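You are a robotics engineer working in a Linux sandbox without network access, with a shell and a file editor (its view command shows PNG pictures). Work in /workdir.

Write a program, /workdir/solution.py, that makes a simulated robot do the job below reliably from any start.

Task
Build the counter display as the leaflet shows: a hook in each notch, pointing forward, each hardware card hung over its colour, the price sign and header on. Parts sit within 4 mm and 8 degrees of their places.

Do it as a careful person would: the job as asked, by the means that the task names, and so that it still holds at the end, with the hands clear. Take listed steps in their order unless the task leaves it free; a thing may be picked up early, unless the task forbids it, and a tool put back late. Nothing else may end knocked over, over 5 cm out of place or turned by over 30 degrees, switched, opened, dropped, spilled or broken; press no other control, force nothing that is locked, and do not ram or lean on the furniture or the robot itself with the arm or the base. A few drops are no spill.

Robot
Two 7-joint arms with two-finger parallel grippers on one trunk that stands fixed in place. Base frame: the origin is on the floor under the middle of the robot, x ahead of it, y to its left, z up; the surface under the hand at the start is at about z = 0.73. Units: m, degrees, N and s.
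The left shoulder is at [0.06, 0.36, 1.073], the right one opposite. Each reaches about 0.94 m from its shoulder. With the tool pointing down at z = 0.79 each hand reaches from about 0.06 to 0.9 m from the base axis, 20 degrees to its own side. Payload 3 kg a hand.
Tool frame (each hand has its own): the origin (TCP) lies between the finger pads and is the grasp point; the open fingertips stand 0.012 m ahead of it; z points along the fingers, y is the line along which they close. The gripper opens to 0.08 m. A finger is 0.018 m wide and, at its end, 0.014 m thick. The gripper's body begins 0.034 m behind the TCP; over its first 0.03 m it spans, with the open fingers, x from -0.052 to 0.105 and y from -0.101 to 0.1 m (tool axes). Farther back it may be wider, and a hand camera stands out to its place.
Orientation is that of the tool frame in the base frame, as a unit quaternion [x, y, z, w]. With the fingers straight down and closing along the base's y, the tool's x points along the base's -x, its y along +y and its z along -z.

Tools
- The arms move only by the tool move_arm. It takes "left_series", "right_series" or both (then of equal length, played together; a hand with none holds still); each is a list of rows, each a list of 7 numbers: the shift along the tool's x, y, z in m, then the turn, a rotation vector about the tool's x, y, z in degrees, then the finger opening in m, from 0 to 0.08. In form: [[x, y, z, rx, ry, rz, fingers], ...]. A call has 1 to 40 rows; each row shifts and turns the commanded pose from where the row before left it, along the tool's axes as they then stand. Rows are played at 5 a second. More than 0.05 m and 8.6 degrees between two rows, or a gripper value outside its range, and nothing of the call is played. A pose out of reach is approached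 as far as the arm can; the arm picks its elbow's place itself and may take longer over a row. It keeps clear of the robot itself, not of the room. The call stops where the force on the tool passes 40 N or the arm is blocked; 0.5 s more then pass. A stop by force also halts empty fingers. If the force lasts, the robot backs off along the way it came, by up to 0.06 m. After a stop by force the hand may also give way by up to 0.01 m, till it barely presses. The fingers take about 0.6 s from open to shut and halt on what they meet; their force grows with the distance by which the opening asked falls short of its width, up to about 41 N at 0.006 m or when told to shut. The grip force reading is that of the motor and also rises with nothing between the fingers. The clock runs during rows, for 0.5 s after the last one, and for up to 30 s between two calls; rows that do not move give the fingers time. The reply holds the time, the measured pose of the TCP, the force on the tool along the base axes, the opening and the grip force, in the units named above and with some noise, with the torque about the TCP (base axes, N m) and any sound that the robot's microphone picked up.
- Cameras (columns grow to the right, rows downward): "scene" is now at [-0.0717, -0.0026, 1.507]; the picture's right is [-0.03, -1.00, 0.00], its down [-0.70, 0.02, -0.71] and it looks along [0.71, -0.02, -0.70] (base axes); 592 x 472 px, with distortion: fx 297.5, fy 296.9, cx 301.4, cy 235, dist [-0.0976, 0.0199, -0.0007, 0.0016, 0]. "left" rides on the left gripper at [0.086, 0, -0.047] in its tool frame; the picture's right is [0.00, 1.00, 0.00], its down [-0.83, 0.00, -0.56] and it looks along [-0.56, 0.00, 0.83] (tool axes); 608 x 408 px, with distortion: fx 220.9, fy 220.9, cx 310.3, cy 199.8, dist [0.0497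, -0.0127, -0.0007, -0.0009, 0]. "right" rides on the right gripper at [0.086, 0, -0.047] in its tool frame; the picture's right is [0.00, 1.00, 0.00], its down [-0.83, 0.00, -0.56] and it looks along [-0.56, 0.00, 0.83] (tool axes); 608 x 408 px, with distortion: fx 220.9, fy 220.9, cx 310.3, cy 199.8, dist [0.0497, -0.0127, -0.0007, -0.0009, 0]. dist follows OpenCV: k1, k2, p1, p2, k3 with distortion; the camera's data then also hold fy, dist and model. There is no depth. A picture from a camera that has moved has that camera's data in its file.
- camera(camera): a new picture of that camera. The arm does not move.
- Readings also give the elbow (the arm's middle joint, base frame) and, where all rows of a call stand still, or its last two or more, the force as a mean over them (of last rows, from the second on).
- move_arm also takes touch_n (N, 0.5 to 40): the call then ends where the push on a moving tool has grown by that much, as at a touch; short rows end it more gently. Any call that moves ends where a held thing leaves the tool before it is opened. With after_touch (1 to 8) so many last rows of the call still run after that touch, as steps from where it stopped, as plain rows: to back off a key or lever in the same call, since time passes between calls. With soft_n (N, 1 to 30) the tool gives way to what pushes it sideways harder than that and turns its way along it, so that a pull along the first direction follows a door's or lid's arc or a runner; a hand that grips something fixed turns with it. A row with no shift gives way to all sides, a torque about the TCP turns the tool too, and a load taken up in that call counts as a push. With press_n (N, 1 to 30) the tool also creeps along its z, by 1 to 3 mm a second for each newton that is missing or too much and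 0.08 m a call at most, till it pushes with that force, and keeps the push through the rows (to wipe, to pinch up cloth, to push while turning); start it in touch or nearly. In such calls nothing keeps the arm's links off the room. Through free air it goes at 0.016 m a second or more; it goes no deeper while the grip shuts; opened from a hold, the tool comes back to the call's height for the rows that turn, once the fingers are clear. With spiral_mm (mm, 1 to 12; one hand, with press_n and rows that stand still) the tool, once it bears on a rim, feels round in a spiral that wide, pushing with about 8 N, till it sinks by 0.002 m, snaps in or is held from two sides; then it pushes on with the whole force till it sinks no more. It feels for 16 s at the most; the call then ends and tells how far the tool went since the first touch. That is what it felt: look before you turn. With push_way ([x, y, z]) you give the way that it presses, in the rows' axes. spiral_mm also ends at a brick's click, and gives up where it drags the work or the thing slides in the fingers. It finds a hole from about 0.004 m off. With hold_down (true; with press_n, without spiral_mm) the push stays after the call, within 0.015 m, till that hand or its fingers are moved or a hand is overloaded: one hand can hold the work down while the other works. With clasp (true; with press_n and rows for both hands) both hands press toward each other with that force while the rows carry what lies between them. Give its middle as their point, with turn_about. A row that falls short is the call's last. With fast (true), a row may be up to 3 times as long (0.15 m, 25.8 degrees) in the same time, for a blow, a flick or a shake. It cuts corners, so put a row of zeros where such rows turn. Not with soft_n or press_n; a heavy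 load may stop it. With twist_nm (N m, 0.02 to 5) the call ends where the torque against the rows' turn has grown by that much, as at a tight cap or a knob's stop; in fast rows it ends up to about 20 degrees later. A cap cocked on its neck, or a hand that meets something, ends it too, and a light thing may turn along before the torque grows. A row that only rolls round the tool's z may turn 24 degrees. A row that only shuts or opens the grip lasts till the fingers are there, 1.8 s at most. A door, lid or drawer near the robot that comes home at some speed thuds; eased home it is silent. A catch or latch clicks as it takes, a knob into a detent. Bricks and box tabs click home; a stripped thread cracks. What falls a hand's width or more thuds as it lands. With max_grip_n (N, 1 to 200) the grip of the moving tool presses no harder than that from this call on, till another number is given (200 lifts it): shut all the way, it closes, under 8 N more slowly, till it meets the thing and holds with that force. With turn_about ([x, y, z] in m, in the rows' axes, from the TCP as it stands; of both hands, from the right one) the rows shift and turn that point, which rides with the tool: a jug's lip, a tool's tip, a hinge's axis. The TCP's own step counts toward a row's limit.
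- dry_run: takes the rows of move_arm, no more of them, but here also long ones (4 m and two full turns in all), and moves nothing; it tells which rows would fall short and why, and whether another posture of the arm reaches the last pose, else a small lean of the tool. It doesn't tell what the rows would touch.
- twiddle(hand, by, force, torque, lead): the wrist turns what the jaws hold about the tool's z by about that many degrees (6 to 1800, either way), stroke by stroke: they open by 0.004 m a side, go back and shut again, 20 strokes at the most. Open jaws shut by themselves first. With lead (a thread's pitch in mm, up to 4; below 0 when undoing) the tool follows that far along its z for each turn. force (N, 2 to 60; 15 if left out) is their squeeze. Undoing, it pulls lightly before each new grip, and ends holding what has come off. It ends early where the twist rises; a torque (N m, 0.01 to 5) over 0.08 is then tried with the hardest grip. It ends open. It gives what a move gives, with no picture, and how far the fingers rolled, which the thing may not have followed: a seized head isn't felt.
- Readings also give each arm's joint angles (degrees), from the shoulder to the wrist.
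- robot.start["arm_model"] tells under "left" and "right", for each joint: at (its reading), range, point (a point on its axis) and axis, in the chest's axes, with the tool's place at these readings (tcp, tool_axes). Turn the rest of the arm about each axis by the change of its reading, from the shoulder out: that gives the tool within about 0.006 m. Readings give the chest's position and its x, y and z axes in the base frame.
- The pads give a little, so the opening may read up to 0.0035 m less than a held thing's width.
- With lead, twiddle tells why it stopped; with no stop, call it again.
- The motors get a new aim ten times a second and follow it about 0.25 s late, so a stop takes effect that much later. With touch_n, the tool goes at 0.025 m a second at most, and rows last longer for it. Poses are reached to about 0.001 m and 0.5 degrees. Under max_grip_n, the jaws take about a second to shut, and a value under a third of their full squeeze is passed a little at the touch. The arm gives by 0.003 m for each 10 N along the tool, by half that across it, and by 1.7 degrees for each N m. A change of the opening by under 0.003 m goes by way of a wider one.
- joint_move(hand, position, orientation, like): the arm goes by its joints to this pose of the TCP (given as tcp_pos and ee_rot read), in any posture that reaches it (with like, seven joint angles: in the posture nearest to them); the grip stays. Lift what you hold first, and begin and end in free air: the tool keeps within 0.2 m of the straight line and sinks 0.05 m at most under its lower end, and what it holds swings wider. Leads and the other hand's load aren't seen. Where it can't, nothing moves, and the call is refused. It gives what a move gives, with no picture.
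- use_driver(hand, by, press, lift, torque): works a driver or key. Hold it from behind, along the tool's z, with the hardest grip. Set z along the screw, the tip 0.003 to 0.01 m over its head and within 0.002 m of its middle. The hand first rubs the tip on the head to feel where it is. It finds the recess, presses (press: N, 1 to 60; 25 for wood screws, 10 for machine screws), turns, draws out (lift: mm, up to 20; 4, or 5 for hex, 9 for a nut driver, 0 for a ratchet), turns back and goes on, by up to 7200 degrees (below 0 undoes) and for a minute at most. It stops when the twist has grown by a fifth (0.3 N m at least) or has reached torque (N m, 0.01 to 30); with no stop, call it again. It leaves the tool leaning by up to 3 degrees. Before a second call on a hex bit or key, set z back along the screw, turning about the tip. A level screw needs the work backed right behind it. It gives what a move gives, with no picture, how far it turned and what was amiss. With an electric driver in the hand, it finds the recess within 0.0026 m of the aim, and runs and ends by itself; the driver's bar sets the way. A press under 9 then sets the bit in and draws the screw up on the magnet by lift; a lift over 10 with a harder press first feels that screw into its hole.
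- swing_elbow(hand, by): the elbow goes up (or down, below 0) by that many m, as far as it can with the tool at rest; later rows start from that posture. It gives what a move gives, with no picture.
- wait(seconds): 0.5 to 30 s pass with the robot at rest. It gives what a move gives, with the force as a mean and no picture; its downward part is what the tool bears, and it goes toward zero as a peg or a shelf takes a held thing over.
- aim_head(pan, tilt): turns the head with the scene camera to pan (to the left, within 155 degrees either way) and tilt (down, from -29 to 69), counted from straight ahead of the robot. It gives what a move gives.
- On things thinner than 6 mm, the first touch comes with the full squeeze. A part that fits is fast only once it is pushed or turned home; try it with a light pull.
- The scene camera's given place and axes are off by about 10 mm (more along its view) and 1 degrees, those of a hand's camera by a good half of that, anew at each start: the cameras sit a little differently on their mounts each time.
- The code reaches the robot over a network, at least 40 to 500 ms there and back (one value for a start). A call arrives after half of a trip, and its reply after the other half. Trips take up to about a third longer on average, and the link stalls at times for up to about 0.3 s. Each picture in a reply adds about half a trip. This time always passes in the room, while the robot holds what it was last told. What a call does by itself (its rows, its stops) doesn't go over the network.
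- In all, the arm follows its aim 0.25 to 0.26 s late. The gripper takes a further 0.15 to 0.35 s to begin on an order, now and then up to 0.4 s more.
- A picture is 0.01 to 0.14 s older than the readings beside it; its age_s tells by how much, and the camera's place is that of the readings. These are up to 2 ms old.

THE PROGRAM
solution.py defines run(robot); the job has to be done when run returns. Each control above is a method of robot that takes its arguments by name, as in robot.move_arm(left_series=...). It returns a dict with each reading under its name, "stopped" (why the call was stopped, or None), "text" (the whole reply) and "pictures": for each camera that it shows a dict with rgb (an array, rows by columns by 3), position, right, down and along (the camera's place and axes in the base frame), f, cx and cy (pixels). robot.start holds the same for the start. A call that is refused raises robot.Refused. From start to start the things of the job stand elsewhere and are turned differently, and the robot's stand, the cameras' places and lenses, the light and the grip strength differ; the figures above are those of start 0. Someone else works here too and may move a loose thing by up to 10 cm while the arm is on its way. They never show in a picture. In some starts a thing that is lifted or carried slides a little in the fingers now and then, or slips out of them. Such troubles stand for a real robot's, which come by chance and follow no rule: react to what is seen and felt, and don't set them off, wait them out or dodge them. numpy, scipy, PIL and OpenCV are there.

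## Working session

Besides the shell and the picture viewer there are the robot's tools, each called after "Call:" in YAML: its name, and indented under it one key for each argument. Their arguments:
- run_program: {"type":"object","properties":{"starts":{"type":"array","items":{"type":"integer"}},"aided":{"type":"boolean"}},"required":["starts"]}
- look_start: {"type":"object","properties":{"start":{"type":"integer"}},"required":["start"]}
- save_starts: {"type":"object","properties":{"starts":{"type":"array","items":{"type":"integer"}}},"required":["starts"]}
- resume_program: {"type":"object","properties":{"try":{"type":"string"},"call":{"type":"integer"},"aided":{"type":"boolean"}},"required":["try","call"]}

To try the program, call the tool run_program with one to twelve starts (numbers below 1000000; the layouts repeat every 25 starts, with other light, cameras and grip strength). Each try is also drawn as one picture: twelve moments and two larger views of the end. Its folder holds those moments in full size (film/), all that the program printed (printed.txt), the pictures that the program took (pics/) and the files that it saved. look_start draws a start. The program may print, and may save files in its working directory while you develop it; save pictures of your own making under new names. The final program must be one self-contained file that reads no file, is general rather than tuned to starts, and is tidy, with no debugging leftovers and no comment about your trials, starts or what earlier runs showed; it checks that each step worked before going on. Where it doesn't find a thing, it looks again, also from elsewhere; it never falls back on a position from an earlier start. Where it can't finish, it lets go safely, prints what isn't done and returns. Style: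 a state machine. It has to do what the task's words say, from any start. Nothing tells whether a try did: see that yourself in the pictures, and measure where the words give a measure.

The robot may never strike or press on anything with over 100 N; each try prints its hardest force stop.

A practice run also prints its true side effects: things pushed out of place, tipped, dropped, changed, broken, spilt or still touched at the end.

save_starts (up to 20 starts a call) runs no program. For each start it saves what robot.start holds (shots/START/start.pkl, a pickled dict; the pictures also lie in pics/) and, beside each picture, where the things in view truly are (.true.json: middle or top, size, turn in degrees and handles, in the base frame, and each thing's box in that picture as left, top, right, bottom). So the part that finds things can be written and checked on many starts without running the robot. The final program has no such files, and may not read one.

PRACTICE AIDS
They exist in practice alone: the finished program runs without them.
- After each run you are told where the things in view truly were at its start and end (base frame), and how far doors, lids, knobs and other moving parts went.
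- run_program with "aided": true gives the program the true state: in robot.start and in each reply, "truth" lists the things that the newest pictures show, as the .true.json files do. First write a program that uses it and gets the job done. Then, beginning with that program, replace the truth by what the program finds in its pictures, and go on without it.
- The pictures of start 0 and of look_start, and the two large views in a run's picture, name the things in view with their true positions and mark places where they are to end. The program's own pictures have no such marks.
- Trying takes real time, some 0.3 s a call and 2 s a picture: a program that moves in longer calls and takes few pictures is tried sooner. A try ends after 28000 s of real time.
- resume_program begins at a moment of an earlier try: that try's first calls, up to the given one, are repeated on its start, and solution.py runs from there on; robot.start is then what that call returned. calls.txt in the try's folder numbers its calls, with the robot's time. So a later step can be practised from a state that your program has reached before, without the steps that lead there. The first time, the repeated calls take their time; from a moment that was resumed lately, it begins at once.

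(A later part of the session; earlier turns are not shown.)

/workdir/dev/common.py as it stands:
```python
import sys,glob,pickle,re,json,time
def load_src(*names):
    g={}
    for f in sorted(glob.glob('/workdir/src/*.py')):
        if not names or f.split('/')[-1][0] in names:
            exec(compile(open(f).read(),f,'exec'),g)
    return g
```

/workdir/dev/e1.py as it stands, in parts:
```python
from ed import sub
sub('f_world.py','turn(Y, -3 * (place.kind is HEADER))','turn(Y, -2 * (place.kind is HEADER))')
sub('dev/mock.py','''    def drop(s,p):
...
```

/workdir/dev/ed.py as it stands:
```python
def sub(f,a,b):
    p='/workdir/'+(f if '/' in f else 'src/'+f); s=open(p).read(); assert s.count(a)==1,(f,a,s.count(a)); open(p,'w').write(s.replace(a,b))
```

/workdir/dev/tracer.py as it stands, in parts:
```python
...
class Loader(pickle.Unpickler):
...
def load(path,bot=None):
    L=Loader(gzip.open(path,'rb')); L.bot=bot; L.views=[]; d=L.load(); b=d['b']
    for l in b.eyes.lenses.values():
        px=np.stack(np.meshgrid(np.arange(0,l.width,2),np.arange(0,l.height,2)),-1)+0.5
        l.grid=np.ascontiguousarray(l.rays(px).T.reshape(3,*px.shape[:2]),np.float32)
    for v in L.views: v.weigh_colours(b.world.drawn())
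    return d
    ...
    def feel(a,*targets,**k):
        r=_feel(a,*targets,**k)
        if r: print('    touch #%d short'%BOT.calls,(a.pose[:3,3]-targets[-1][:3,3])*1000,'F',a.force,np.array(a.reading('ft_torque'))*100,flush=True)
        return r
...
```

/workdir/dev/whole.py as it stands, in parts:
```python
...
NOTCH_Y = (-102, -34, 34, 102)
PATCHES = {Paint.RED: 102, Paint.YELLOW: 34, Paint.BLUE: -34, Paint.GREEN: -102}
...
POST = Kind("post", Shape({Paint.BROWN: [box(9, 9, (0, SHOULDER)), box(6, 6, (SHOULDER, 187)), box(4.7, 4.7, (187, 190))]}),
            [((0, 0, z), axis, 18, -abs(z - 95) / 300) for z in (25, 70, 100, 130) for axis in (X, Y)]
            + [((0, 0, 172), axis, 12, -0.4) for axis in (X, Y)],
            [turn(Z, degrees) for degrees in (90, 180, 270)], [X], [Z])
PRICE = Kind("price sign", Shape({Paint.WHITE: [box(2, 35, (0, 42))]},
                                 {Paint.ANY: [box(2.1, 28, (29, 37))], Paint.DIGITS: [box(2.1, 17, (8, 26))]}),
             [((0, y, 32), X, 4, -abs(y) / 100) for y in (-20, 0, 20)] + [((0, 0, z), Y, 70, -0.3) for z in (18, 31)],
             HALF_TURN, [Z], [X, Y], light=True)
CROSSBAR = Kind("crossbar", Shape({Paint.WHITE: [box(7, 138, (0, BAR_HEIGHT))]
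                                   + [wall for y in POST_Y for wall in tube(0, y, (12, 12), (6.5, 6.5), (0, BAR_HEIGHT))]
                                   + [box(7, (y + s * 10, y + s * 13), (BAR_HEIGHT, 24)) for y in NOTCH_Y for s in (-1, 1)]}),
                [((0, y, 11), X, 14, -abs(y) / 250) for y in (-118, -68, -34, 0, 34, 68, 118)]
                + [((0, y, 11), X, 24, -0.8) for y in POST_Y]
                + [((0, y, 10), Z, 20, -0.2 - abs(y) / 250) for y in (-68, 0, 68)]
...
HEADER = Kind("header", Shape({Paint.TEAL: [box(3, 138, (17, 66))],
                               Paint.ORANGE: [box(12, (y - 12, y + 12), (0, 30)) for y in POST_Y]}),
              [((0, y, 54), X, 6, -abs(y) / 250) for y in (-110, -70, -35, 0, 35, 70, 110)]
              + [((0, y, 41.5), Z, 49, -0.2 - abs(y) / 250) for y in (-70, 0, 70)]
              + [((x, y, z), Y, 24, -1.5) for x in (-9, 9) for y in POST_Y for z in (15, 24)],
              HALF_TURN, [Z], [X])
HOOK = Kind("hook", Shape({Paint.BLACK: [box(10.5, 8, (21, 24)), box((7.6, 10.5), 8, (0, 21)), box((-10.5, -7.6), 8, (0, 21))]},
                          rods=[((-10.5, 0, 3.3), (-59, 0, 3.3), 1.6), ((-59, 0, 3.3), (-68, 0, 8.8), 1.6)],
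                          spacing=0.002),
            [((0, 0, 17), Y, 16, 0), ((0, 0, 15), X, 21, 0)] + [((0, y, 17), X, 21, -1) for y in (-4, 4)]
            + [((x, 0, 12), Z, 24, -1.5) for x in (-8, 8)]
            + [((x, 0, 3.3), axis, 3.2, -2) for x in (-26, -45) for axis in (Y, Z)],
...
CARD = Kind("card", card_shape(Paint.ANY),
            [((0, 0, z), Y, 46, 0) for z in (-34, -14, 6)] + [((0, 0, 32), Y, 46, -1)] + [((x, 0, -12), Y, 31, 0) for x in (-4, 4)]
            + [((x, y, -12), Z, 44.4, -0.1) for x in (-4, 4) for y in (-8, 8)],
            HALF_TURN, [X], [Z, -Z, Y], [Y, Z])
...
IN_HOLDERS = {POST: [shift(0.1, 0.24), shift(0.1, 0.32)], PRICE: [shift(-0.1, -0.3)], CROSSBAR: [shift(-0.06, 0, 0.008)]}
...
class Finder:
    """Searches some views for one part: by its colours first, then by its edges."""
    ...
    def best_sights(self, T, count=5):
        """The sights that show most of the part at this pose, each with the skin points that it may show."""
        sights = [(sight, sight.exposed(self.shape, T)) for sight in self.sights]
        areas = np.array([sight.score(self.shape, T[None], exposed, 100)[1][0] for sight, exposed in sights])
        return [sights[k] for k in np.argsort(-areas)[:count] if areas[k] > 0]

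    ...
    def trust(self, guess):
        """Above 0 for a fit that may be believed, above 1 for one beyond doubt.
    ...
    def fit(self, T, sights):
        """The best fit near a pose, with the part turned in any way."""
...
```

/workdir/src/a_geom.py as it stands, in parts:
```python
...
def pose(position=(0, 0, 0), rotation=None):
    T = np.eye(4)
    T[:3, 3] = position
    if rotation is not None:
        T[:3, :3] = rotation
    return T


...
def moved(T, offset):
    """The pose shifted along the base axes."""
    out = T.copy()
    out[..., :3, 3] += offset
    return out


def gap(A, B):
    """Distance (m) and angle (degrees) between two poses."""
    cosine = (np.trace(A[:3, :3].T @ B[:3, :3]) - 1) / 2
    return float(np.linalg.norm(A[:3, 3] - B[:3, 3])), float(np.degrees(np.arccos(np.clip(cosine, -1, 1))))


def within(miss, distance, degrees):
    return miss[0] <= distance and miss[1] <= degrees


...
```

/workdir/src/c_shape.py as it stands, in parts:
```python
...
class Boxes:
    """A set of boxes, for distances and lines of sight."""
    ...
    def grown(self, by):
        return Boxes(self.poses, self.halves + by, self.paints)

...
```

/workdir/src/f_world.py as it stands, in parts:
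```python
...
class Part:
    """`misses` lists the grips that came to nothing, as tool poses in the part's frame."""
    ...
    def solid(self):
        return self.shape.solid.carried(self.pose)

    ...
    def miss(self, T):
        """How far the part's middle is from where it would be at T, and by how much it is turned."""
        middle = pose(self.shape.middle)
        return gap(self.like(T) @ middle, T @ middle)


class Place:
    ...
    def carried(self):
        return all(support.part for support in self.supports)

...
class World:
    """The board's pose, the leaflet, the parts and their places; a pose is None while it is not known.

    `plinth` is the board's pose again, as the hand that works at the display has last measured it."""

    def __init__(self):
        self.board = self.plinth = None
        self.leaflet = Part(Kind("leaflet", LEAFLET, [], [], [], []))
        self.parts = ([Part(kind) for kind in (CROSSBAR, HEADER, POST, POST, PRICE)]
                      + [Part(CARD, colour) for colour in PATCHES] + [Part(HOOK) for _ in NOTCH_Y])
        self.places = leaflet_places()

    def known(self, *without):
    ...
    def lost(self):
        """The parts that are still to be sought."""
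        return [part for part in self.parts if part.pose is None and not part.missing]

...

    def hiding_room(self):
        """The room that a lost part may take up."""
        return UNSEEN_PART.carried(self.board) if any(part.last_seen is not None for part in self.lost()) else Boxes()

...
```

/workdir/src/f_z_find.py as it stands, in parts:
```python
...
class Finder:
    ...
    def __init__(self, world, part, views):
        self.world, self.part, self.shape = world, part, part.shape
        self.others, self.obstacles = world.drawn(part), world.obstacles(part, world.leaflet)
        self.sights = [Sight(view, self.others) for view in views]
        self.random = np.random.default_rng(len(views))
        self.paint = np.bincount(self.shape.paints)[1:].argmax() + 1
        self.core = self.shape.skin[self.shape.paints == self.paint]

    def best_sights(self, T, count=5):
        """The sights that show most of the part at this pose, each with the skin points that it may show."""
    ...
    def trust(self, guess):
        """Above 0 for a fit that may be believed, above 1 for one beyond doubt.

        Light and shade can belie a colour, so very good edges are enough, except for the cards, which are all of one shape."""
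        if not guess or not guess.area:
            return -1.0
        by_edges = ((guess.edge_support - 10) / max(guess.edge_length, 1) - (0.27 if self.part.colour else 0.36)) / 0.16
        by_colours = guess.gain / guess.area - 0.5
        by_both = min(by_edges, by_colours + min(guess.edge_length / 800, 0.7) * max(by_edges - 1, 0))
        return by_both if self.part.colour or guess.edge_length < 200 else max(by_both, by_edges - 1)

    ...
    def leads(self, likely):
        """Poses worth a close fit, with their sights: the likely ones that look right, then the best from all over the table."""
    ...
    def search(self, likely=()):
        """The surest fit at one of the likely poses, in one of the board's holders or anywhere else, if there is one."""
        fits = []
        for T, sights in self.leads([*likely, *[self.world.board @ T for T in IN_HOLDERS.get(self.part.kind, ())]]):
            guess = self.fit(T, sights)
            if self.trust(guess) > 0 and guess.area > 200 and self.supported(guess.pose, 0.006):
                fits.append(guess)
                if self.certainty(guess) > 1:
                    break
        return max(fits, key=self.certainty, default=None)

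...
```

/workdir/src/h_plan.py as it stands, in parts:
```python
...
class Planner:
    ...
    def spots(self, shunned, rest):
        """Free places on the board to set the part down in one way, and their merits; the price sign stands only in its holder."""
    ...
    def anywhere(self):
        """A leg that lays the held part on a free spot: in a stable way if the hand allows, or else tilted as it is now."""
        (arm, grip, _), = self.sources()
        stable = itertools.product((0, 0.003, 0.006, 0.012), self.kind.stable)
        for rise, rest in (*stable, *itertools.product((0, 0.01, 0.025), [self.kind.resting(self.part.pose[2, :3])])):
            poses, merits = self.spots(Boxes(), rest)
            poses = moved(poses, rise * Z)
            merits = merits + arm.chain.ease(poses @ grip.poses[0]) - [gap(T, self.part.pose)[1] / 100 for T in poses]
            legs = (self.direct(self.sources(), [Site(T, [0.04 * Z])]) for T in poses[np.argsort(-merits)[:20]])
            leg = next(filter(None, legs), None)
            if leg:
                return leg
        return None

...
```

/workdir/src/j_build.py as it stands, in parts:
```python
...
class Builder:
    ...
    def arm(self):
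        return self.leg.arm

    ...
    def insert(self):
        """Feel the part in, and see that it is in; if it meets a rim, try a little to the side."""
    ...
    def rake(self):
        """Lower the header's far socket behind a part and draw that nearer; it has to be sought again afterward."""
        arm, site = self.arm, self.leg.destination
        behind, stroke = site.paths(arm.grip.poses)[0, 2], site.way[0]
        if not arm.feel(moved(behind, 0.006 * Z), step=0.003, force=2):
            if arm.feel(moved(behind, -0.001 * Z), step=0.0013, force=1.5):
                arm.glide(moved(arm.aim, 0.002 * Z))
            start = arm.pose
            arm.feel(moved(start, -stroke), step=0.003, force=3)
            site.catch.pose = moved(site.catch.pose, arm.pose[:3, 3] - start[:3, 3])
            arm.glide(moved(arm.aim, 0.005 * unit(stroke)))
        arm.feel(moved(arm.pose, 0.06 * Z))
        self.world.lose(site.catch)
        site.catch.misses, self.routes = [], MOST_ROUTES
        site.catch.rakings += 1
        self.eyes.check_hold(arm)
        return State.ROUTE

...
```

```bash
cd /workdir; grep -l "lay%d\|lay'" dev/*.py; grep -n "lay%d" dev/t_plan.py dev/t_fall.py dev/mock.py dev/common.py 2>/dev/null | cut -c1-220; ls runs/024_start145/state*survey* runs/025_start157/state*survey* runs/024_start144/state*survey* runs/025_start155/state*survey* 2>/dev/null; sed -n 1,251p src/g_arm.py
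```

```text
dev/ends.py
dev/ends2.py
dev/f4.py
dev/mock.py
dev/t_plan.py
dev/tracer.py
dev/x_lean.py
dev/t_plan.py:4:    w=World(); rig=Rig(Fake(n),w); load_truth(w,truth(n)); f='/workdir/dev/lay%d.pkl'%n
dev/mock.py:16:        w.board,w.leaflet.pose,ps=pickle.load(open('/workdir/dev/lay%d.pkl'%n,'rb')); w.plinth=w.board
runs/024_start144/state0000_survey.pk
runs/024_start144/state0095_survey.pk
runs/024_start144/state0126_survey.pk
runs/024_start144/state0161_survey.pk
runs/024_start144/state0288_survey.pk
runs/024_start144/state0323_survey.pk
runs/024_start145/state0000_survey.pk
runs/024_start145/state0674_survey.pk
runs/024_start145/state0707_survey.pk
runs/025_start155/state0000_survey.pk
runs/025_start155/state0254_survey.pk
runs/025_start155/state0595_survey.pk
runs/025_start155/state0648_survey.pk
runs/025_start157/state0000_survey.pk
runs/025_start157/state0439_survey.pk
runs/025_start157/state0472_survey.pk


# ---------------------------------------------------------------- moving the arms

class Rig:
    """The robot with its latest readings."""

    def __init__(self, robot, world):
        self.robot, self.world, self.readings = robot, world, robot.start
        self.arms = [Arm(self, "left"), Arm(self, "right")]
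        self.arms[0].other, self.arms[1].other = self.arms[::-1]

    def ask(self, control, **arguments):
        """Run one control and tell why it stopped early, if it did."""
        try:
            self.readings = getattr(self.robot, control)(**arguments)
        except self.robot.Refused as refusal:
            raise Trouble(f"{control} was refused: {refusal}") from None
        return self.readings["stopped"]


class Arm:
    """One arm. `aim` is the commanded pose; `load` is the part that it holds, and `grip` tells how."""

    def __init__(self, rig, side):
        self.rig, self.world, self.side, self.other = rig, rig.world, side, None
        start = rig.readings
        self.chain = Chain(start["arm_model"][side], pose(start["chest position"], np.array(start["chest axes"]).T))
        self.outward = -self.chain.inward * Y
        self.aim, self.opening = self.pose, float(np.clip(self.width, 0, 0.08))
        self.load = self.grip = None
        parked = frame(self.chain.shoulder + (0.36, 0, -0.02) + 0.12 * self.outward, -Z, -X)
        self.parked = self.chain.solve(parked, self.chain.seeds(parked[None])[0, :1], 100)[0][0]

    def reading(self, name):
        return self.rig.readings[f"{self.side}_{name}"]

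    @property
    def pose(self):
        return pose(self.reading("tcp_pos"), Rotation.from_quat(self.reading("ee_rot")).as_matrix())

    @property
    def posture(self):
        return np.radians(self.reading("joint angles"))

    @property
    def width(self):
        return self.reading("grip_width")

    @property
    def force(self):
        return np.array(self.reading("ft_force"))

    def hand(self):
        """The hand and what it holds, in the tool frame."""
        if self.load is None:
            return hand_boxes(self.width)
        return hand_boxes(self.width) + self.load.shape.solid.carried(inv(self.grip.poses[0]))

    def links(self, posture=None):
        centres = self.chain.balls((self.posture if posture is None else posture)[None])[0]
        return Boxes([pose(c) for c in centres], np.outer(self.chain.ball_radii, np.ones(3)) * 0.9, Paint.ROBOT)

    def body(self):
        return self.links() + hand_boxes(self.width).carried(self.pose)

    def link_room(self, Q, obstacles):
        centres = self.chain.balls(Q)
        return ((obstacles + ROBOT_STAND).distance(centres.reshape(-1, 3)).reshape(len(Q), -1) - self.chain.ball_radii).min(1)

    def room(self, Q, obstacles):
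        """Least gap between the arm, with its load, and the obstacles in each posture."""
        return np.minimum(self.link_room(Q, obstacles), self.hand().gaps(self.chain.tool(Q), obstacles, 0.04))

    def reach(self, paths, obstacles, start=None):
        """For each path of tool poses, the best postures to follow it with and their cost (infinite if none)."""
        if start is None:
            seeds = self.chain.seeds(paths[:, 0])
            seeds = np.concatenate([seeds, np.tile(self.posture, (len(paths), 1, 1))], 1)
        else:
            seeds = np.tile(start, (len(paths), 1, 1))
        count = seeds.shape[1]
        Q = np.repeat(seeds.reshape(-1, 1, 7), paths.shape[1], 1)
        cost = np.zeros(len(Q))
        live = np.arange(len(Q))
        for k in range(paths.shape[1]):
            if not len(live):
                break
            before = Q[live, max(k - 1, 0)]
            Q[live, k], good = self.chain.solve(paths[live // count, k], before)
            if k or start is not None:
                good &= np.abs(Q[live, k] - before).max(1) < np.radians(50)
            room = self.link_room(Q[live, k], obstacles)
            cost[live] = np.maximum(cost[live], self.chain.strain(Q[live, k]) + np.maximum(0.03 - room, 0) * 30)
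            live = live[good & (room > 0.006)]
        cost = np.where(np.isin(np.arange(len(Q)), live), cost, np.inf) + 0.1 * np.abs(Q[:, 0] - self.posture).max(1)
        best = cost.reshape(-1, count).argmin(1) + count * np.arange(len(paths))
        return Q[best], cost[best]

    def vias(self, posture):
        """Postures some way up, back or to the side from this one."""
        T = self.chain.tool(posture[None])[0]
        home = unit((self.chain.shoulder - T[:3, 3]) * (1, 1, 0))
        offsets = [rise * Z + pull * home + side * np.cross(Z, home)
                   for rise, pull in ((0.06, 0), (0.12, 0), (0.12, 0.05), (0.2, 0.02), (0.2, 0.12), (0.03, 0.12), (0.3, 0.2))
                   for side in (0, -0.07, 0.07)] + [-0.08 * T[:3, 2], 0.06 * (Z - T[:3, 2])]
        postures, good = self.chain.solve(np.array([moved(T, offset) for offset in offsets]), np.tile(posture, (len(offsets), 1)))
        return postures[good]

    def route(self, goal):
        """Postures that lead to the goal with room to spare, if there are any; a load is kept low and over the board."""
        if np.abs(goal - self.posture).max() < np.radians(0.3):
            return []
        obstacles = self.world.obstacles(self.load) + self.other.body()
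        ends = np.array([self.posture, goal])
        end_points, end_room = self.chain.tool(ends)[:, :3, 3], self.room(ends, obstacles)
        middle = ends.mean(0) * (1, 0, 1, 0, 1, 1, 1) + np.radians([[0, a, 0, b, 0, 0, 0] for a, b in ((0, 100), (15, 85))])
        nodes = np.vstack([ends, *map(self.vias, ends), middle, self.parked])
        lengths = np.abs(nodes[:, None] - nodes) @ (0.8, 0.8, 0.5, 0.6, 0.3, 0.3, 0.2)

        def toll(a, b):
            """Nothing for a stretch with ample room, more for a tight one; less room will do near the ends."""
            Q = np.linspace(nodes[a], nodes[b], 3 + int(lengths[a, b] / 0.015))
            away = np.linalg.norm(self.chain.tool(Q)[:, None, :3, 3] - end_points, axis=2)
            room, least = self.room(Q, obstacles), np.minimum(0.7 * end_room, end_room - 0.001)
            return next((cost for cost, growth, ample in ((0, 0.2, 0.03), (0.5, 0.04, 0.014))
                         if (room > np.minimum((least + growth * away).min(1), ample)).all()), np.inf)

        costs, tried = lengths + 0.3, set()
        if self.load:
            points = self.chain.tool(nodes)[:, :3, 3]
            perils = self.world.peril(points)
            costs += 15 * (perils[:, None] + perils) * np.linalg.norm(points[:, None] - points, axis=2)
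        while True:
            total, onward = dijkstra(costs, indices=1, return_predecessors=True)
            if np.isinf(total[0]):
                return None
            way = [0]
            while way[-1] != 1:
                way.append(onward[way[-1]])
            untried = [(a, b) for a, b in zip(way, way[1:]) if {(a, b), (b, a)}.isdisjoint(tried)]
            if not untried:
                return nodes[way[1:]]
            a, b = min(untried, key=min)
            tried.add((a, b))
            costs[[a, b], [b, a]] += toll(a, b)

    def follow(self, way):
        """Go through the postures; with a load in short stretches, as the robot may pick a way of its own for long ones."""
        for posture in way:
            poses = self.chain.tool(np.linspace(self.posture, posture, 9))
            turning = sum(gap(a, b)[1] for a, b in zip(poses, poses[1:])) if self.load else 0
            for stop in np.linspace(self.posture, posture, 2 + int(turning / 65))[1:]:
                self.swing(stop)

    def travel(self, goal):
        """Go to a posture by the joints, round all that is known to stand in the way."""
        way = self.route(goal)
        if way is None:
            raise Trouble(f"the {self.side} arm finds no free way")
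        self.follow(way)

    def swing(self, posture):
        """Move straight by the joints; where the robot will not, go by halves and in the end by rows."""
        start = self.posture
        poses = self.chain.tool(np.linspace(start, posture, 9))
        points, target = poses[:, :3, 3], poses[-1]
        bulge = np.linalg.norm(points - np.linspace(points[0], points[-1], 9), axis=1).max()
        try:
            if bulge > 0.15 or points[:, 2].min() < points[[0, -1], 2].min() - 0.035:
                raise Trouble("the way bends too much for one move")
            stopped = self.rig.ask("joint_move", hand=self.side, position=target[:3, 3].tolist(),
                                   orientation=Rotation.from_matrix(target[:3, :3]).as_quat().tolist(),
                                   like=np.degrees(posture).tolist())
        except Trouble:
            if np.abs(posture - start).max() > np.radians(30):
                self.swing((start + posture) / 2)
                return self.swing(posture)
            stopped = self.glide(*poses[2::2])
        else:
            self.arrive(target, stopped)
        if stopped or gap(self.pose, target)[0] > 0.01:
            raise Trouble(f"the {self.side} arm was stopped on its way: {stopped}")

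    def parked_now(self):
        return np.abs(self.parked - self.posture).max() < np.radians(8)

    def park(self):
        if not self.parked_now():
            self.travel(self.parked)

    def arrive(self, target, stopped):
        """Keep track of the commanded pose and of the load after a move."""
        distance, degrees = gap(self.pose, target)
        self.aim = self.pose if stopped or distance > 0.004 or degrees > 2 else target
        if self.load is not None:
            self.load.pose = self.pose @ inv(self.grip.poses[0])
            if self.width < min(0.4 * self.grip.widths[0], self.grip.widths[0] - PAD_GIVE) or "left the tool" in (stopped or ""):
                self.note_slip()

    def note_slip(self):
        lost, self.load = self.load, None
        self.world.lose(lost)
        raise Trouble(f"the {lost.name} has slipped out of the {self.side} hand")

    def glide(self, *targets, step=0.02, opening=None, **options):
        """Move the tool in straight lines through the targets; tells why it stopped early, if it did."""
        self.opening = self.opening if opening is None else float(min(opening, 0.08))
        poses = [self.aim]
        for target in targets:
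            distance, degrees = gap(poses[-1], target)
            count = int(max(1, np.ceil(distance / step), np.ceil(degrees / 6)))
            poses += [between(poses[-1], target, (k + 1) / count) for k in range(count)]
        for first in range(0, len(poses) - 1, 40):
            stretch = poses[first:first + 41]
            steps = [untwist(inv(a) @ b) for a, b in zip(stretch, stretch[1:])]
            rows = [[*v[:3].tolist(), *np.degrees(v[3:]).tolist(), self.opening] for v in steps]
            stopped = self.rig.ask("move_arm", **{f"{self.side}_series": rows}, **options)
            self.arrive(stretch[-1], stopped)
            if stopped:
                return stopped
        return None

    def settle(self, target, within=0.0003):
        """Take out what is left of the tool's lag behind a pose in free air."""
        for _ in range(3):
            distance, degrees = gap(self.pose, target)
            if distance < within and degrees < 0.25:
                break
            self.glide(self.aim @ inv(self.pose) @ target)

    def feel(self, *targets, step=0.004, force=5):
        """Move so that the tool truly passes through the targets, and end at a touch; tells whether it touched."""
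        lag = self.aim @ inv(self.pose)
        return bool(self.glide(*[lag @ target for target in targets], step=step, touch_n=force))

    def fingers(self, opening):
        if abs(min(opening, 0.08) - self.opening) > 5e-4:
            self.glide(self.aim, opening=opening)

    def withdraw(self, distance):
        return distance > 0 and self.feel(self.pose @ shift(z=-distance), step=0.005, force=8)

    def hold(self, part, grip, tool):
        """Note that the fingers hold a part, with the tool at this pose in its frame."""
        self.load, part.pose = part, self.pose @ inv(tool)
        self.grip = grip.but(poses=tool[None], spans=grip.widths)

    def release(self):
        self.load = None
        self.fingers(self.grip.widths[0] + 2 * FINGER_SPARE)
```

```bash
cd /workdir; cp -r src /tmp/src_bak17; python - <<'E'
import sys,glob,pickle; sys.path.insert(0,'/workdir/dev')
from ed import sub
sub('f_world.py','''        self.parts = ([Part(kind) for kind in (CROSSBAR, HEADER, POST, POST, PRICE)]
                      + [Part(CARD, colour) for colour in PATCHES] + [Part(HOOK) for _ in NOTCH_Y])''',
'''        self.parts = ([Part(kind) for kind in (CROSSBAR, HEADER, POST, POST)] + [Part(CARD, colour) for colour in PATCHES]
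                      + [Part(PRICE)] + [Part(HOOK) for _ in NOTCH_Y])''')
sub('f_world.py','''    `plinth` is the board's pose again, as the hand that works at the display has last measured it."""''',
'''    `plinth` is the board's pose again, as the hand that works at the display has last measured it.
    The parts are sought in the order of their list, the plainest to tell first."""''')
for f in glob.glob('/workdir/dev/lay*.pkl'):
    b,l,ps=pickle.load(open(f,'rb')); ps=ps[:4]+ps[5:9]+[ps[4]]+ps[9:]; pickle.dump((b,l,ps),open(f,'wb'))
sub('f_world.py','''    def hiding_room(self):''','''    def haunts(self):
        """The room round where the lost parts were last seen."""
        return sum((part.shape.solid.carried(part.last_seen).grown(0.03) for part in self.lost() if part.last_seen is not None), Boxes())

    def hiding_room(self):''')
sub('f_world.py','''if any(part.last_seen is not None for part in self.lost()) else Boxes()''','''if len(self.haunts()) else Boxes()''')
sub('h_plan.py','''self.spots(Boxes(), rest)''','''self.spots(self.world.haunts(), rest)''')
sub('j_build.py','''        if not arm.feel(moved(behind, 0.006 * Z), step=0.003, force=2):
''','''        arm.feel(moved(behind, 0.007 * Z), step=0.003, force=3)
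        if arm.pose[2, 3] < behind[2, 3] + 0.011:
''')
sub('f_z_find.py','''        self.core = self.shape.skin[self.shape.paints == self.paint]
''','''        self.core = self.shape.skin[self.shape.paints == self.paint]
        self.in_holders = [world.board @ T for T in IN_HOLDERS.get(part.kind, ())]
''')
sub('f_z_find.py','''self.leads([*likely, *[self.world.board @ T for T in IN_HOLDERS.get(self.part.kind, ())]])''','''self.leads([*likely, *self.in_holders])''')
sub('f_z_find.py','''        Light and shade can belie a colour, so very good edges are enough, except for the cards, which are all of one shape."""''',
'''        Light and shade can belie a colour, so very good edges are enough, except for the cards, which are all of one shape;
        for a part that stands in its holder, good ones are."""''')
sub('f_z_find.py','''        return by_both if self.part.colour or guess.edge_length < 200 else max(by_both, by_edges - 1)''',
'''        held = any(within(gap(guess.pose @ twin, T), 0.003, 4) for T in self.in_holders for twin in self.part.kind.twins)
        return by_both if self.part.colour or guess.edge_length < 200 else max(by_both, by_edges - (0.4 if held else 1))''')
E
grep -n "def __len__" -A2 src/c_shape.py; grep -n "def within" -A3 src/*.py; grep -n "def gap" -A5 src/a_geom.py; grep -n "parts\[" dev/t_plan.py dev/t_fall.py dev/mock.py dev/tracer.py dev/common.py; python build.py; ls runs/025_start155/state*choose* runs/024_start145/state07*choose* runs/025_start157/state04*choose* runs/024_start144/state*choose* | tr '\n' ' '
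```

```text
54:    def __len__(self):
55-        return len(self.halves)
56-
src/a_geom.py:80:def within(miss, distance, degrees):
src/a_geom.py-81-    return miss[0] <= distance and miss[1] <= degrees
src/a_geom.py-82-
src/a_geom.py-83-
74:def gap(A, B):
75-    """Distance (m) and angle (degrees) between two poses."""
76-    cosine = (np.trace(A[:3, :3].T @ B[:3, :3]) - 1) / 2
77-    return float(np.linalg.norm(A[:3, 3] - B[:3, 3])), float(np.degrees(np.arccos(np.clip(cosine, -1, 1))))
78-
79-
2883 lines
runs/024_start144/state0088_choose.pk runs/024_start144/state0095_choose.pk runs/024_start144/state0126_choose.pk runs/024_start144/state0161_choose.pk runs/024_start144/state0197_choose.pk runs/024_start144/state0253_choose.pk runs/024_start144/state0288_choose.pk runs/024_start144/state0323_choose.pk runs/024_start144/state0355_choose.pk runs/024_start144/state0368_choose.pk runs/024_start145/state0707_choose.pk runs/024_start145/state0738_choose.pk runs/024_start145/state0751_choose.pk runs/024_start145/state0759_choose.pk runs/025_start155/state0061_choose.pk runs/025_start155/state0099_choose.pk runs/025_start155/state0168_choose.pk runs/025_start155/state0205_choose.pk runs/025_start155/state0236_choose.pk runs/025_start155/state0246_choose.pk runs/025_start155/state0254_choose.pk runs/025_start155/state0291_choose.pk runs/025_start155/state0326_choose.pk runs/025_start155/state0367_choose.pk runs/025_start155/state0389_choose.pk runs/025_start155/state0422_choose.pk runs/025_start155/state0446_choose.pk runs/025_start155/state0488_choose.pk runs/025_start155/state0532_choose.pk runs/025_start155/state0561_choose.pk runs/025_start155/state0573_choose.pk runs/025_start155/state0589_choose.pk runs/025_start155/state0595_choose.pk runs/025_start155/state0627_choose.pk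 runs/025_start155/state0642_choose.pk runs/025_start155/state0648_choose.pk runs/025_start155/state0686_choose.pk runs/025_start155/state0710_choose.pk runs/025_start155/state0714_choose.pk runs/025_start155/state0752_choose.pk runs/025_start155/state0791_choose.pk runs/025_start155/state0814_choose.pk runs/025_start155/state0843_choose.pk runs/025_start155/state0854_choose.pk runs/025_start155/state0899_choose.pk runs/025_start155/state0940_choose.pk runs/025_start155/state0987_choose.pk runs/025_start155/state1009_choose.pk runs/025_start155/state1048_choose.pk runs/025_start155/state1060_choose.pk runs/025_start155/state1107_choose.pk runs/025_start157/state0404_choose.pk runs/025_start157/state0428_choose.pk runs/025_start157/state0439_choose.pk runs/025_start157/state0472_choose.pk 
```

```bash
cd /workdir; cat > dev/t_hold.py <<'E'
import sys; sys.path.insert(0,'/workdir/dev')
from tracer import *
for f in sys.argv[1:]:
    d=load(f); b=d['b']; w=b.world; views=b.eyes.views; out=[]
    for part in w.parts:
        if part.kind not in IN_HOLDERS: continue
        keep=part.pose; part.pose=None; F=Finder(w,part,views); part.pose=keep
        for H in F.in_holders:
            there=[p for p in w.parts if p.kind is part.kind and p.pose is not None and p.miss(H)[0]<0.006]
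            if there and there[0] is not part: continue
            s=F.best_sights(H)
            if not s: continue
            g=F.fit(H,s); held=any(within(gap(g.pose@t,H),0.003,4) for t in part.kind.twins)
            out.append('%s%s %s t%.1f e%.2f/%.0f'%(part.name[:5],'*' if there else '','H' if held else '-',F.trust(g),g.edge_support/max(g.edge_length,1),g.edge_length))
    print(f[-30:],len(views),' | '.join(out),flush=True)
E
cd dev; (python t_hold.py ../runs/024_start145/state07{07,38}_choose.pk ../runs/025_start157/state0{439,472}_choose.pk ../runs/024_start144/state0{095,126,323}_choose.pk > /tmp/h1.txt 2>&1 &) ; python t_hold.py ../runs/025_start155/state0{061,246,254,291,595,627,648,686,1060}_choose.pk 2>&1 | tail -12; cat /tmp/h1.txt
```

```text
Traceback (most recent call last):
  File "/workdir/dev/t_hold.py", line 4, in <module>
    d=load(f); b=d['b']; w=b.world; views=b.eyes.views; out=[]
  File "/workdir/dev/tracer.py", line 72, in load
    L=Loader(gzip.open(path,'rb')); L.bot=bot; L.views=[]; d=L.load(); b=d['b']
             ~~~~~~~~~^^^^^^^^^^^
FileNotFoundError: [Errno 2] No such file or directory: '../runs/025_start155/state01060_choose.pk'
4_start145/state0707_choose.pk 14 cross - t-2.9 e0.06/5721 | post - t-2.4 e0.13/2224 | post - t-2.4 e0.14/2231 | post - t-2.5 e0.13/2262 | post - t-2.4 e0.14/2231 | price H t-0.9 e0.29/866
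4_start145/state0738_choose.pk 14 cross - t-3.0 e0.04/5801 | post - t-2.4 e0.13/2442 | post - t-2.6 e0.11/2175 | post - t-2.3 e0.16/2591 | post - t-2.6 e0.11/2175 | price - t-2.2 e0.18/990
5_start157/state0439_choose.pk 3 cross - t-3.0 e0.04/2087 | post - t-2.7 e0.09/1032 | post - t-1.4 e0.31/809 | post - t-2.4 e0.09/1089 | post - t-1.4 e0.31/822
5_start157/state0472_choose.pk 14 cross - t-3.0 e0.04/5674 | post - t-2.2 e0.17/2488 | post - t-2.9 e0.07/1600 | post - t-2.3 e0.16/2495 | post - t-2.9 e0.07/1600 | price - t-1.2 e0.33/995
4_start144/state0095_choose.pk 3 cross - t-1.6 e0.26/1168 | post* - t-0.2 e0.43/94 | post* - t0.3 e0.54/76 | price H t1.8 e0.72/640
4_start144/state0126_choose.pk 14 cross - t-1.1 e0.18/5820 | post* H t1.0 e0.52/2357 | post* H t0.5 e0.44/2441 | price H t1.3 e0.65/895
```

```bash
cd /workdir/dev; echo '{"troubles":14,"seconds":3300}' > opts.json; (timeout 170 python t_hold.py ../runs/025_start155/state0{061,254,291,627,686}_choose.pk > /tmp/h2.txt 2>&1 &) ; timeout 170 python mock.py 10 0.03 5 2>&1 | tail -5; cat /tmp/h1.txt | tail -1; cat /tmp/h2.txt
```

```text
4_start144/state0323_choose.pk 14 cross - t-1.4 e0.14/5014 | post H t-1.9 e0.13/2541 | post - t-2.4 e0.06/1885 | post H t-1.9 e0.13/2541 | post - t-2.4 e0.06/1885 | price H t1.5 e0.67/849
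5_start155/state0061_choose.pk 20 cross* H t1.9 e0.67/7235 | post* H t1.8 e0.66/2313 | post* H t2.2 e0.72/2028 | price H t1.7 e0.71/910
5_start155/state0254_choose.pk 3 cross* H t2.2 e0.71/4187 | post - t-3.0 e0.07/486 | post - t-2.1 e0.18/429 | post - t-3.0 e0.07/486 | post - t-2.1 e0.18/429 | price H t-0.2 e0.71/151
5_start155/state0291_choose.pk 16 cross* H t2.0 e0.74/5574 | post - t-2.3 e0.15/2303 | post - t-2.8 e0.07/2276 | post - t-2.3 e0.15/2290 | post - t-2.8 e0.07/2276 | price* H t1.4 e0.66/1049
5_start155/state0627_choose.pk 14 cross H t-2.4 e0.05/5592 | post - t-2.4 e0.14/2546 | post - t-2.8 e0.08/2411 | post - t-2.4 e0.14/2702 | post - t-2.8 e0.08/2411 | price - t-1.6 e0.28/874
5_start155/state0686_choose.pk 16 cross - t-2.8 e0.07/6161 | post - t-2.4 e0.14/2463 | post - t-2.8 e0.07/1937 | post - t-2.4 e0.14/2463 | post - t-2.8 e0.07/1937 | price H t-0.3 e0.38/867
```

```bash
cd /workdir/dev; (FAR=1 timeout 100 python -u t_fall.py card 4 3 > /tmp/h3.txt 2>&1 &); timeout 100 python -u mock.py 10 0.03 5 2>&1 | tail -8 | cut -c1-200; tail -5 /tmp/h3.txt | cut -c1-200
rm -rf ../runs/027_start*/case*.pk; df -h /workdir | tail -1
```

```text
0 red card [ 248 -320   -3] up [1. 0. 0.] | * w46~>spot; * w46>place | 1s
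1 yellow card [ 232 -256    2] up [ 1.  -0.3  0. ] | RAKE[ -0. -47.]; * w44~>spot; * w46>place | 2s
2 green card [ 205 -311    1] up [ 1. -0. -0.] | * w46>spot; * w46>place | 1s
3 red card [ 261 -312   -3] up [1. 0. 0.] | RAKE[-79. -21.]; * w46~>spot; * w46>place | 2s
card 4 of 4
/dev/vda        252G   16G   67G  19% /
```

```bash
cd /workdir/dev; cat mock.py | cut -c1-220 | head -90
```

```text
"""kinematic mock robot for shaking out logic errors: python mock.py LAYOUT [trouble rate] [seed]"""
import os,sys,json,pickle,copy
sys.path.insert(0,'/workdir/dev')
import tracer
from tracer import *
def truth(s):
    out={}
    for c in ['scene','left','right']:
        for t in json.load(open(f'/workdir/shots/{s}/pics/000_{c}.true.json'))['things']: out[t['name'],tuple(t['centre'])]=t
    return list(out.values())
COL=np.array([(90,90,90)]+[np.mean(PALETTE[p],0) for p in list(Paint)[1:-1]]+[(60,60,62)],np.float32)
class Mock:
    class Refused(Exception): pass
    def __init__(s,n,rate,seed):
        s.start=pickle.load(open(f'/workdir/shots/{n}/start.pkl','rb')); s.w=w=World(); s.rate=rate; s.rnd=np.random.default_rng(seed)
        w.board,w.leaflet.pose,ps=pickle.load(open('/workdir/dev/lay%d.pkl'%n,'rb')); w.plinth=w.board
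        for p,T in zip(w.parts,ps): p.pose=T
        rig=Rig(s,w); s.ch={a.side:a.chain for a in rig.arms}; s.q={a.side:a.posture for a in rig.arms}; s.wd={h:0.08 for h in s.q}
        s.aim={h:s.tool(h) for h in s.q}; s.load={h:None for h in s.q}; s.t=0; s.lens={}
        s.mount={a.side:inv(a.pose)@given_pose(s.start['pictures'][a.side]) for a in rig.arms}
        for c,p in s.start['pictures'].items():
            L=s.lens[c]=Lens(p); px=np.stack(np.meshgrid(np.arange(L.width*1.5),np.arange(L.height*1.5)),-1); px=(px+0.5)/1.5-0.5
            L.grid=np.ascontiguousarray(L.rays(px).T.reshape(3,*px.shape[:2]),np.float32); L.focus=L.focus*3; L.centre=(L.centre+0.5)*3
    def tool(s,h): return s.ch[h].tool(s.q[h][None])[0]
    def reply(s,stopped=None):
        r=dict(t=s.t,stopped=stopped,text='',pictures={})
        for h in s.q:
            T=s.tool(h); r.update({h+'_tcp_pos':T[:3,3].tolist(),h+'_ee_rot':Rotation.from_matrix(T[:3,:3]).as_quat().tolist(),h+'_joint angles':np.degrees(s.q[h]).tolist(),h+'_grip_width':s.wd[h],h+'_ft_force':[0,0,0],h
        return r
    def aim_head(s,pan,tilt): return s.reply()
    def carry(s,h):
        if s.load[h]: s.load[h][0].pose=s.tool(h)@s.load[h][1]
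    def obst(s,p):
        o=s.w.obstacles(p)
        if p and p.kind is CARD: o=o.only(o.paints!=Paint.STEEL)
        if p and p.kind is CROSSBAR and abs(p.pose[0,3]-0.81)<0.003 : o=o.only(~((o.paints==Paint.BROWN)&(o.poses[:,2,3]>0.9)))
        if p and p.kind is HEADER: o=o.only(~((o.paints==Paint.BROWN)&(o.poses[:,2,3]>0.9)))
        return o
    def depth(s,h,wd=None):
        p=s.load[h] and s.load[h][0]; d=hand_boxes(wd or s.wd[h]).grown(-0.0005).gaps(s.tool(h)[None],s.w.obstacles(p),0.01)[0]
        return min(d,p.shape.solid.gaps(p.pose[None],s.obst(p),0.01)[0]) if p else d
    def drop(s,p):
        for pl in s.w.places:
            if pl.kind is p.kind and p.kind in (HEADER,CROSSBAR) and within(p.miss(s.w.board@pl.home),0.006,5): p.pose=p.nearest(s.w.board@pl.home); return
        if p.kind is CARD:
            for pl in s.w.places:
                if pl.kind is CARD and within(p.miss(s.w.board@pl.home),0.008,15): p.pose=moved(p.pose,Z*((s.w.board@pl.home)[2,3]-p.pose[2,3])); return
        P=np.array([moved(p.pose,-z*Z) for z in np.arange(0,0.4,0.0003)]); g=p.shape.solid.gaps(P,s.obst(p),0.001); k=(g<min(g[0],0)-0.0004).argmax()
        if k>50:
            print('   MOCK: fell',p.name,k*0.3)
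            for _ in range(200):
                T=moved(turn(Z,s.rnd.uniform(0,360))@(p.kind.stable or p.kind.rests[1:])[0],[*(p.middle[:2]+s.rnd.normal(0,0.04,2)),0.74])
                if p.shape.solid.gaps(T[None],s.w.things(p),0.01)[0]>0.002 and p.shape.solid.gaps(T[None],s.w.ground(),0.01)[0]<0.001: p.pose=T; return
        p.pose=P[max(k-1,0)]
        if p.middle[2]<0.77 and p.kind in(HOOK,CARD):
            F=Finder(s.w,p,[]); p.pose=F.lowered(F.straightened(p.pose))
    def joint_move(s,hand,position,orientation,like):
        T=pose(position,Rotation.from_quat(orientation).as_matrix()); q,ok=s.ch[hand].solve(T,np.radians([like])); q0=s.q[hand]; d0=min(s.depth(hand),0)
        if not ok[0]: q=np.radians([like])
        for k,qq in enumerate(np.linspace(q0,q[0],12)):
            s.q[hand]=qq; s.carry(hand); s.aim[hand]=s.tool(hand)
            if s.depth(hand)<d0-0.001: print('   MOCK: HIT in joint move',s.depth(hand)); break
            if k==6 and s.load[hand] and s.rnd.random()<s.rate:
                p,G=s.load[hand]
                if s.rnd.random()<0.3: print('   MOCK: slip',p.name); s.load[hand]=None; s.wd[hand]=0; s.drop(p); return s.reply('slipped')
                v=np.r_[s.rnd.normal(0,0.003,3)*(1,0,0.5),0,s.rnd.normal(0,0.1),0]; s.load[hand]=(p,twist(v)@G); print('   MOCK: slide',p.name,v*U)
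        s.t+=3
        if not s.load[hand] and s.rnd.random()<s.rate/2:
            for p in s.w.parts:
                if np.linalg.norm(p.middle-T[:3,3])<0.09 and p.middle[2]<0.765 and p.kind in(HOOK,CARD,CROSSBAR):
                    N=moved(p.pose,[*s.rnd.uniform(-0.05,0.05,2),0])
                    if p.shape.solid.gaps(N[None],s.w.things(p),0.01)[0]>0.002 and abs(p.shape.solid.gaps(N[None],s.w.ground(),0.01)[0])<0.001: p.pose=N; print('   MOCK: moved',p.name); break
        return s.reply()
    def move_arm(s,touch_n=None,**k):
        h='left' if 'left_series' in k else 'right'; rows=k[h+'_series']; assert 1<=len(rows)<=40; s.t+=0.5
        for r in rows:
            assert np.linalg.norm(r[:3])<=0.05 and np.linalg.norm(r[3:6])<=8.6 and 0<=r[6]<=0.08,r
            d0=min(s.depth(h),0); q0=s.q[h]; s.t+=0.2
            aim=s.aim[h]@twist(np.r_[r[:3],np.radians(r[3:6])]); s.q[h]=s.ch[h].solve(aim,q0[None])[0][0]; s.carry(h)
            if s.depth(h)<min(d0-0.0001,-0.0008):
                s.q[h]=q0; s.carry(h); s.aim[h]=s.tool(h); return s.reply('changed by as much' if touch_n else 'force')
            s.aim[h]=aim
            if s.load[h] and r[6]>s.wd[h]: p=s.load[h][0]; s.load[h]=None; s.drop(p)
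            if not s.load[h]:
                if r[6]==0 and s.wd[h]>0:
                    T=s.tool(h); best=None
                    for p in s.w.parts:
                        g=p.kind.grips; L=inv(p.pose)@T
                        d=np.linalg.norm(g.poses[:,:3,3]-L[:3,3],axis=1)+0.01*np.abs(g.poses[:,:3,:3]-L[:3,:3]).max((1,2))
                        for tw in p.kind.twins[1:0]: pass
```

```bash
cd /workdir/dev; tail -12 mock.py | cut -c1-250; ls -t /tmp/mock* -d | head -3
```

```text
        if camera!='scene':
            C=s.tool(camera)@s.mount[camera]; p.update(position=C[:3,3],right=C[:3,0],down=C[:3,1],along=C[:3,2])
        v=View.__new__(View); v.given=given_pose(p); v.lens=L=s.lens[camera]; d,paints=v.render(b)
        d=np.minimum(d,3); P=(L.grid*d).transpose(1,2,0); n=unit(cross(np.diff(P,axis=0,append=P[-1:]),np.diff(P,axis=1,append=P[:,-1:])))@v.given[:3,:3].T
        im=COL[paints]*(0.8+0.3*np.abs(n[...,2:])-0.15*np.abs(n[...,:1])); im=cv2.GaussianBlur(np.float32(im),(0,0),0.8)
        p['rgb']=np.uint8(np.clip(cv2.resize(im,(L.width,L.height),interpolation=cv2.INTER_AREA)+s.rnd.normal(0,1.5,(L.height,L.width,1)),0,255))
        r=s.reply(); r['pictures']={camera:p}; r['truth']=[dict(name=q.name,centre=q.middle.tolist(),yaw=0,tilt=round(angle(q.pose[:3,2],Z))) for q in s.w.parts]; return r
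if __name__=='__main__':
    n=int(sys.argv[1]); rate=float((sys.argv[2:] or [0])[0]); seed=int((sys.argv[3:] or [0])[0])
    d='/workdir/runs/mock%d_%d'%(n,seed); shutil.rmtree(d,ignore_errors=True); os.makedirs(d); os.chdir(d); sys.stdout=open('printed.txt','w',1); sys.stderr=sys.stdout
    tracer.OPT.update(troubles=99,seconds=9999); m=Mock(n,rate,seed); tracer.run(m)
    m.w.take_stock(); print('TRUE:',[p.name for p in m.w.places if not p.part] or 'all in place')ls: cannot access '/tmp/mock*': No such file or directory
```

```bash
cd /workdir; grep -c . runs/mock10_5/printed.txt; grep "LEG\|Error\|Trace\|lost" runs/mock10_5/printed.txt | cut -c1-150 | tail; rm -rf runs/mock10_5; pgrep -fa "python" | head; cat solution.py; ls dev/STOP 2>/dev/null
```

```text
244
LEG price sign: price sign[-100 -300   21] w4 right (tilt 15 az 90 cam -0.3) -> price sign (tilt 15 az 91 cam -0.3) real 42 cpu 43
LEG crossbar: crossbar[-60   0  20] w24 right (tilt 15 az 85 cam -0.3) -> crossbar (tilt 15 az 90 cam -0.3) real 46 cpu 47
LEG hook over green: hook[-157  295   12] w21 right (tilt 15 az -30 cam -0.3) -> hook over green (tilt 15 az 88 cam -0.3) real 54 cpu 54
LEG hook over blue: hook[-88 309  12] w16 left (tilt 30 az 76 cam +0.5) -> hook over blue (tilt 30 az -0 cam +0.5) real 59 cpu 60
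LEG hook over yellow: hook[-60 494   2] w21 left (tilt 30 az 151 cam +0.5) -> hook over yellow (tilt 30 az -91 cam +0.5) real 64 cpu 65
LEG hook over red: hook[ 90 369  12] w21 left (tilt 15 az -103 cam +0.3) -> hook over red (tilt 15 az -90 cam +0.3) real 70 cpu 70
LEG red card: red card[ -79 -377    8] w46 right (tilt 15 az 24 cam -0.3) -> red card (tilt 75 az -0 cam +1.0) real 76 cpu 77
LEG yellow card: yellow card[ -60 -225    6] w31 right (tilt 15 az -90 cam -0.3) -> yellow card (tilt 75 az 0 cam +1.0) real 81 cpu 82
LEG blue card: blue card[  41 -329    8] w31 right (tilt 15 az -99 cam -0.3) -> blue card (tilt 75 az -0 cam +1.0) real 87 cpu 88
LEG green card: green card[-157 -190    9] w46 left (tilt 15 az -74 cam -0.3) -> green card (tilt 75 az -0 cam +1.0) real 93 cpu 94
import sys; sys.path.insert(0,'/workdir/dev')
from tracer import run
```

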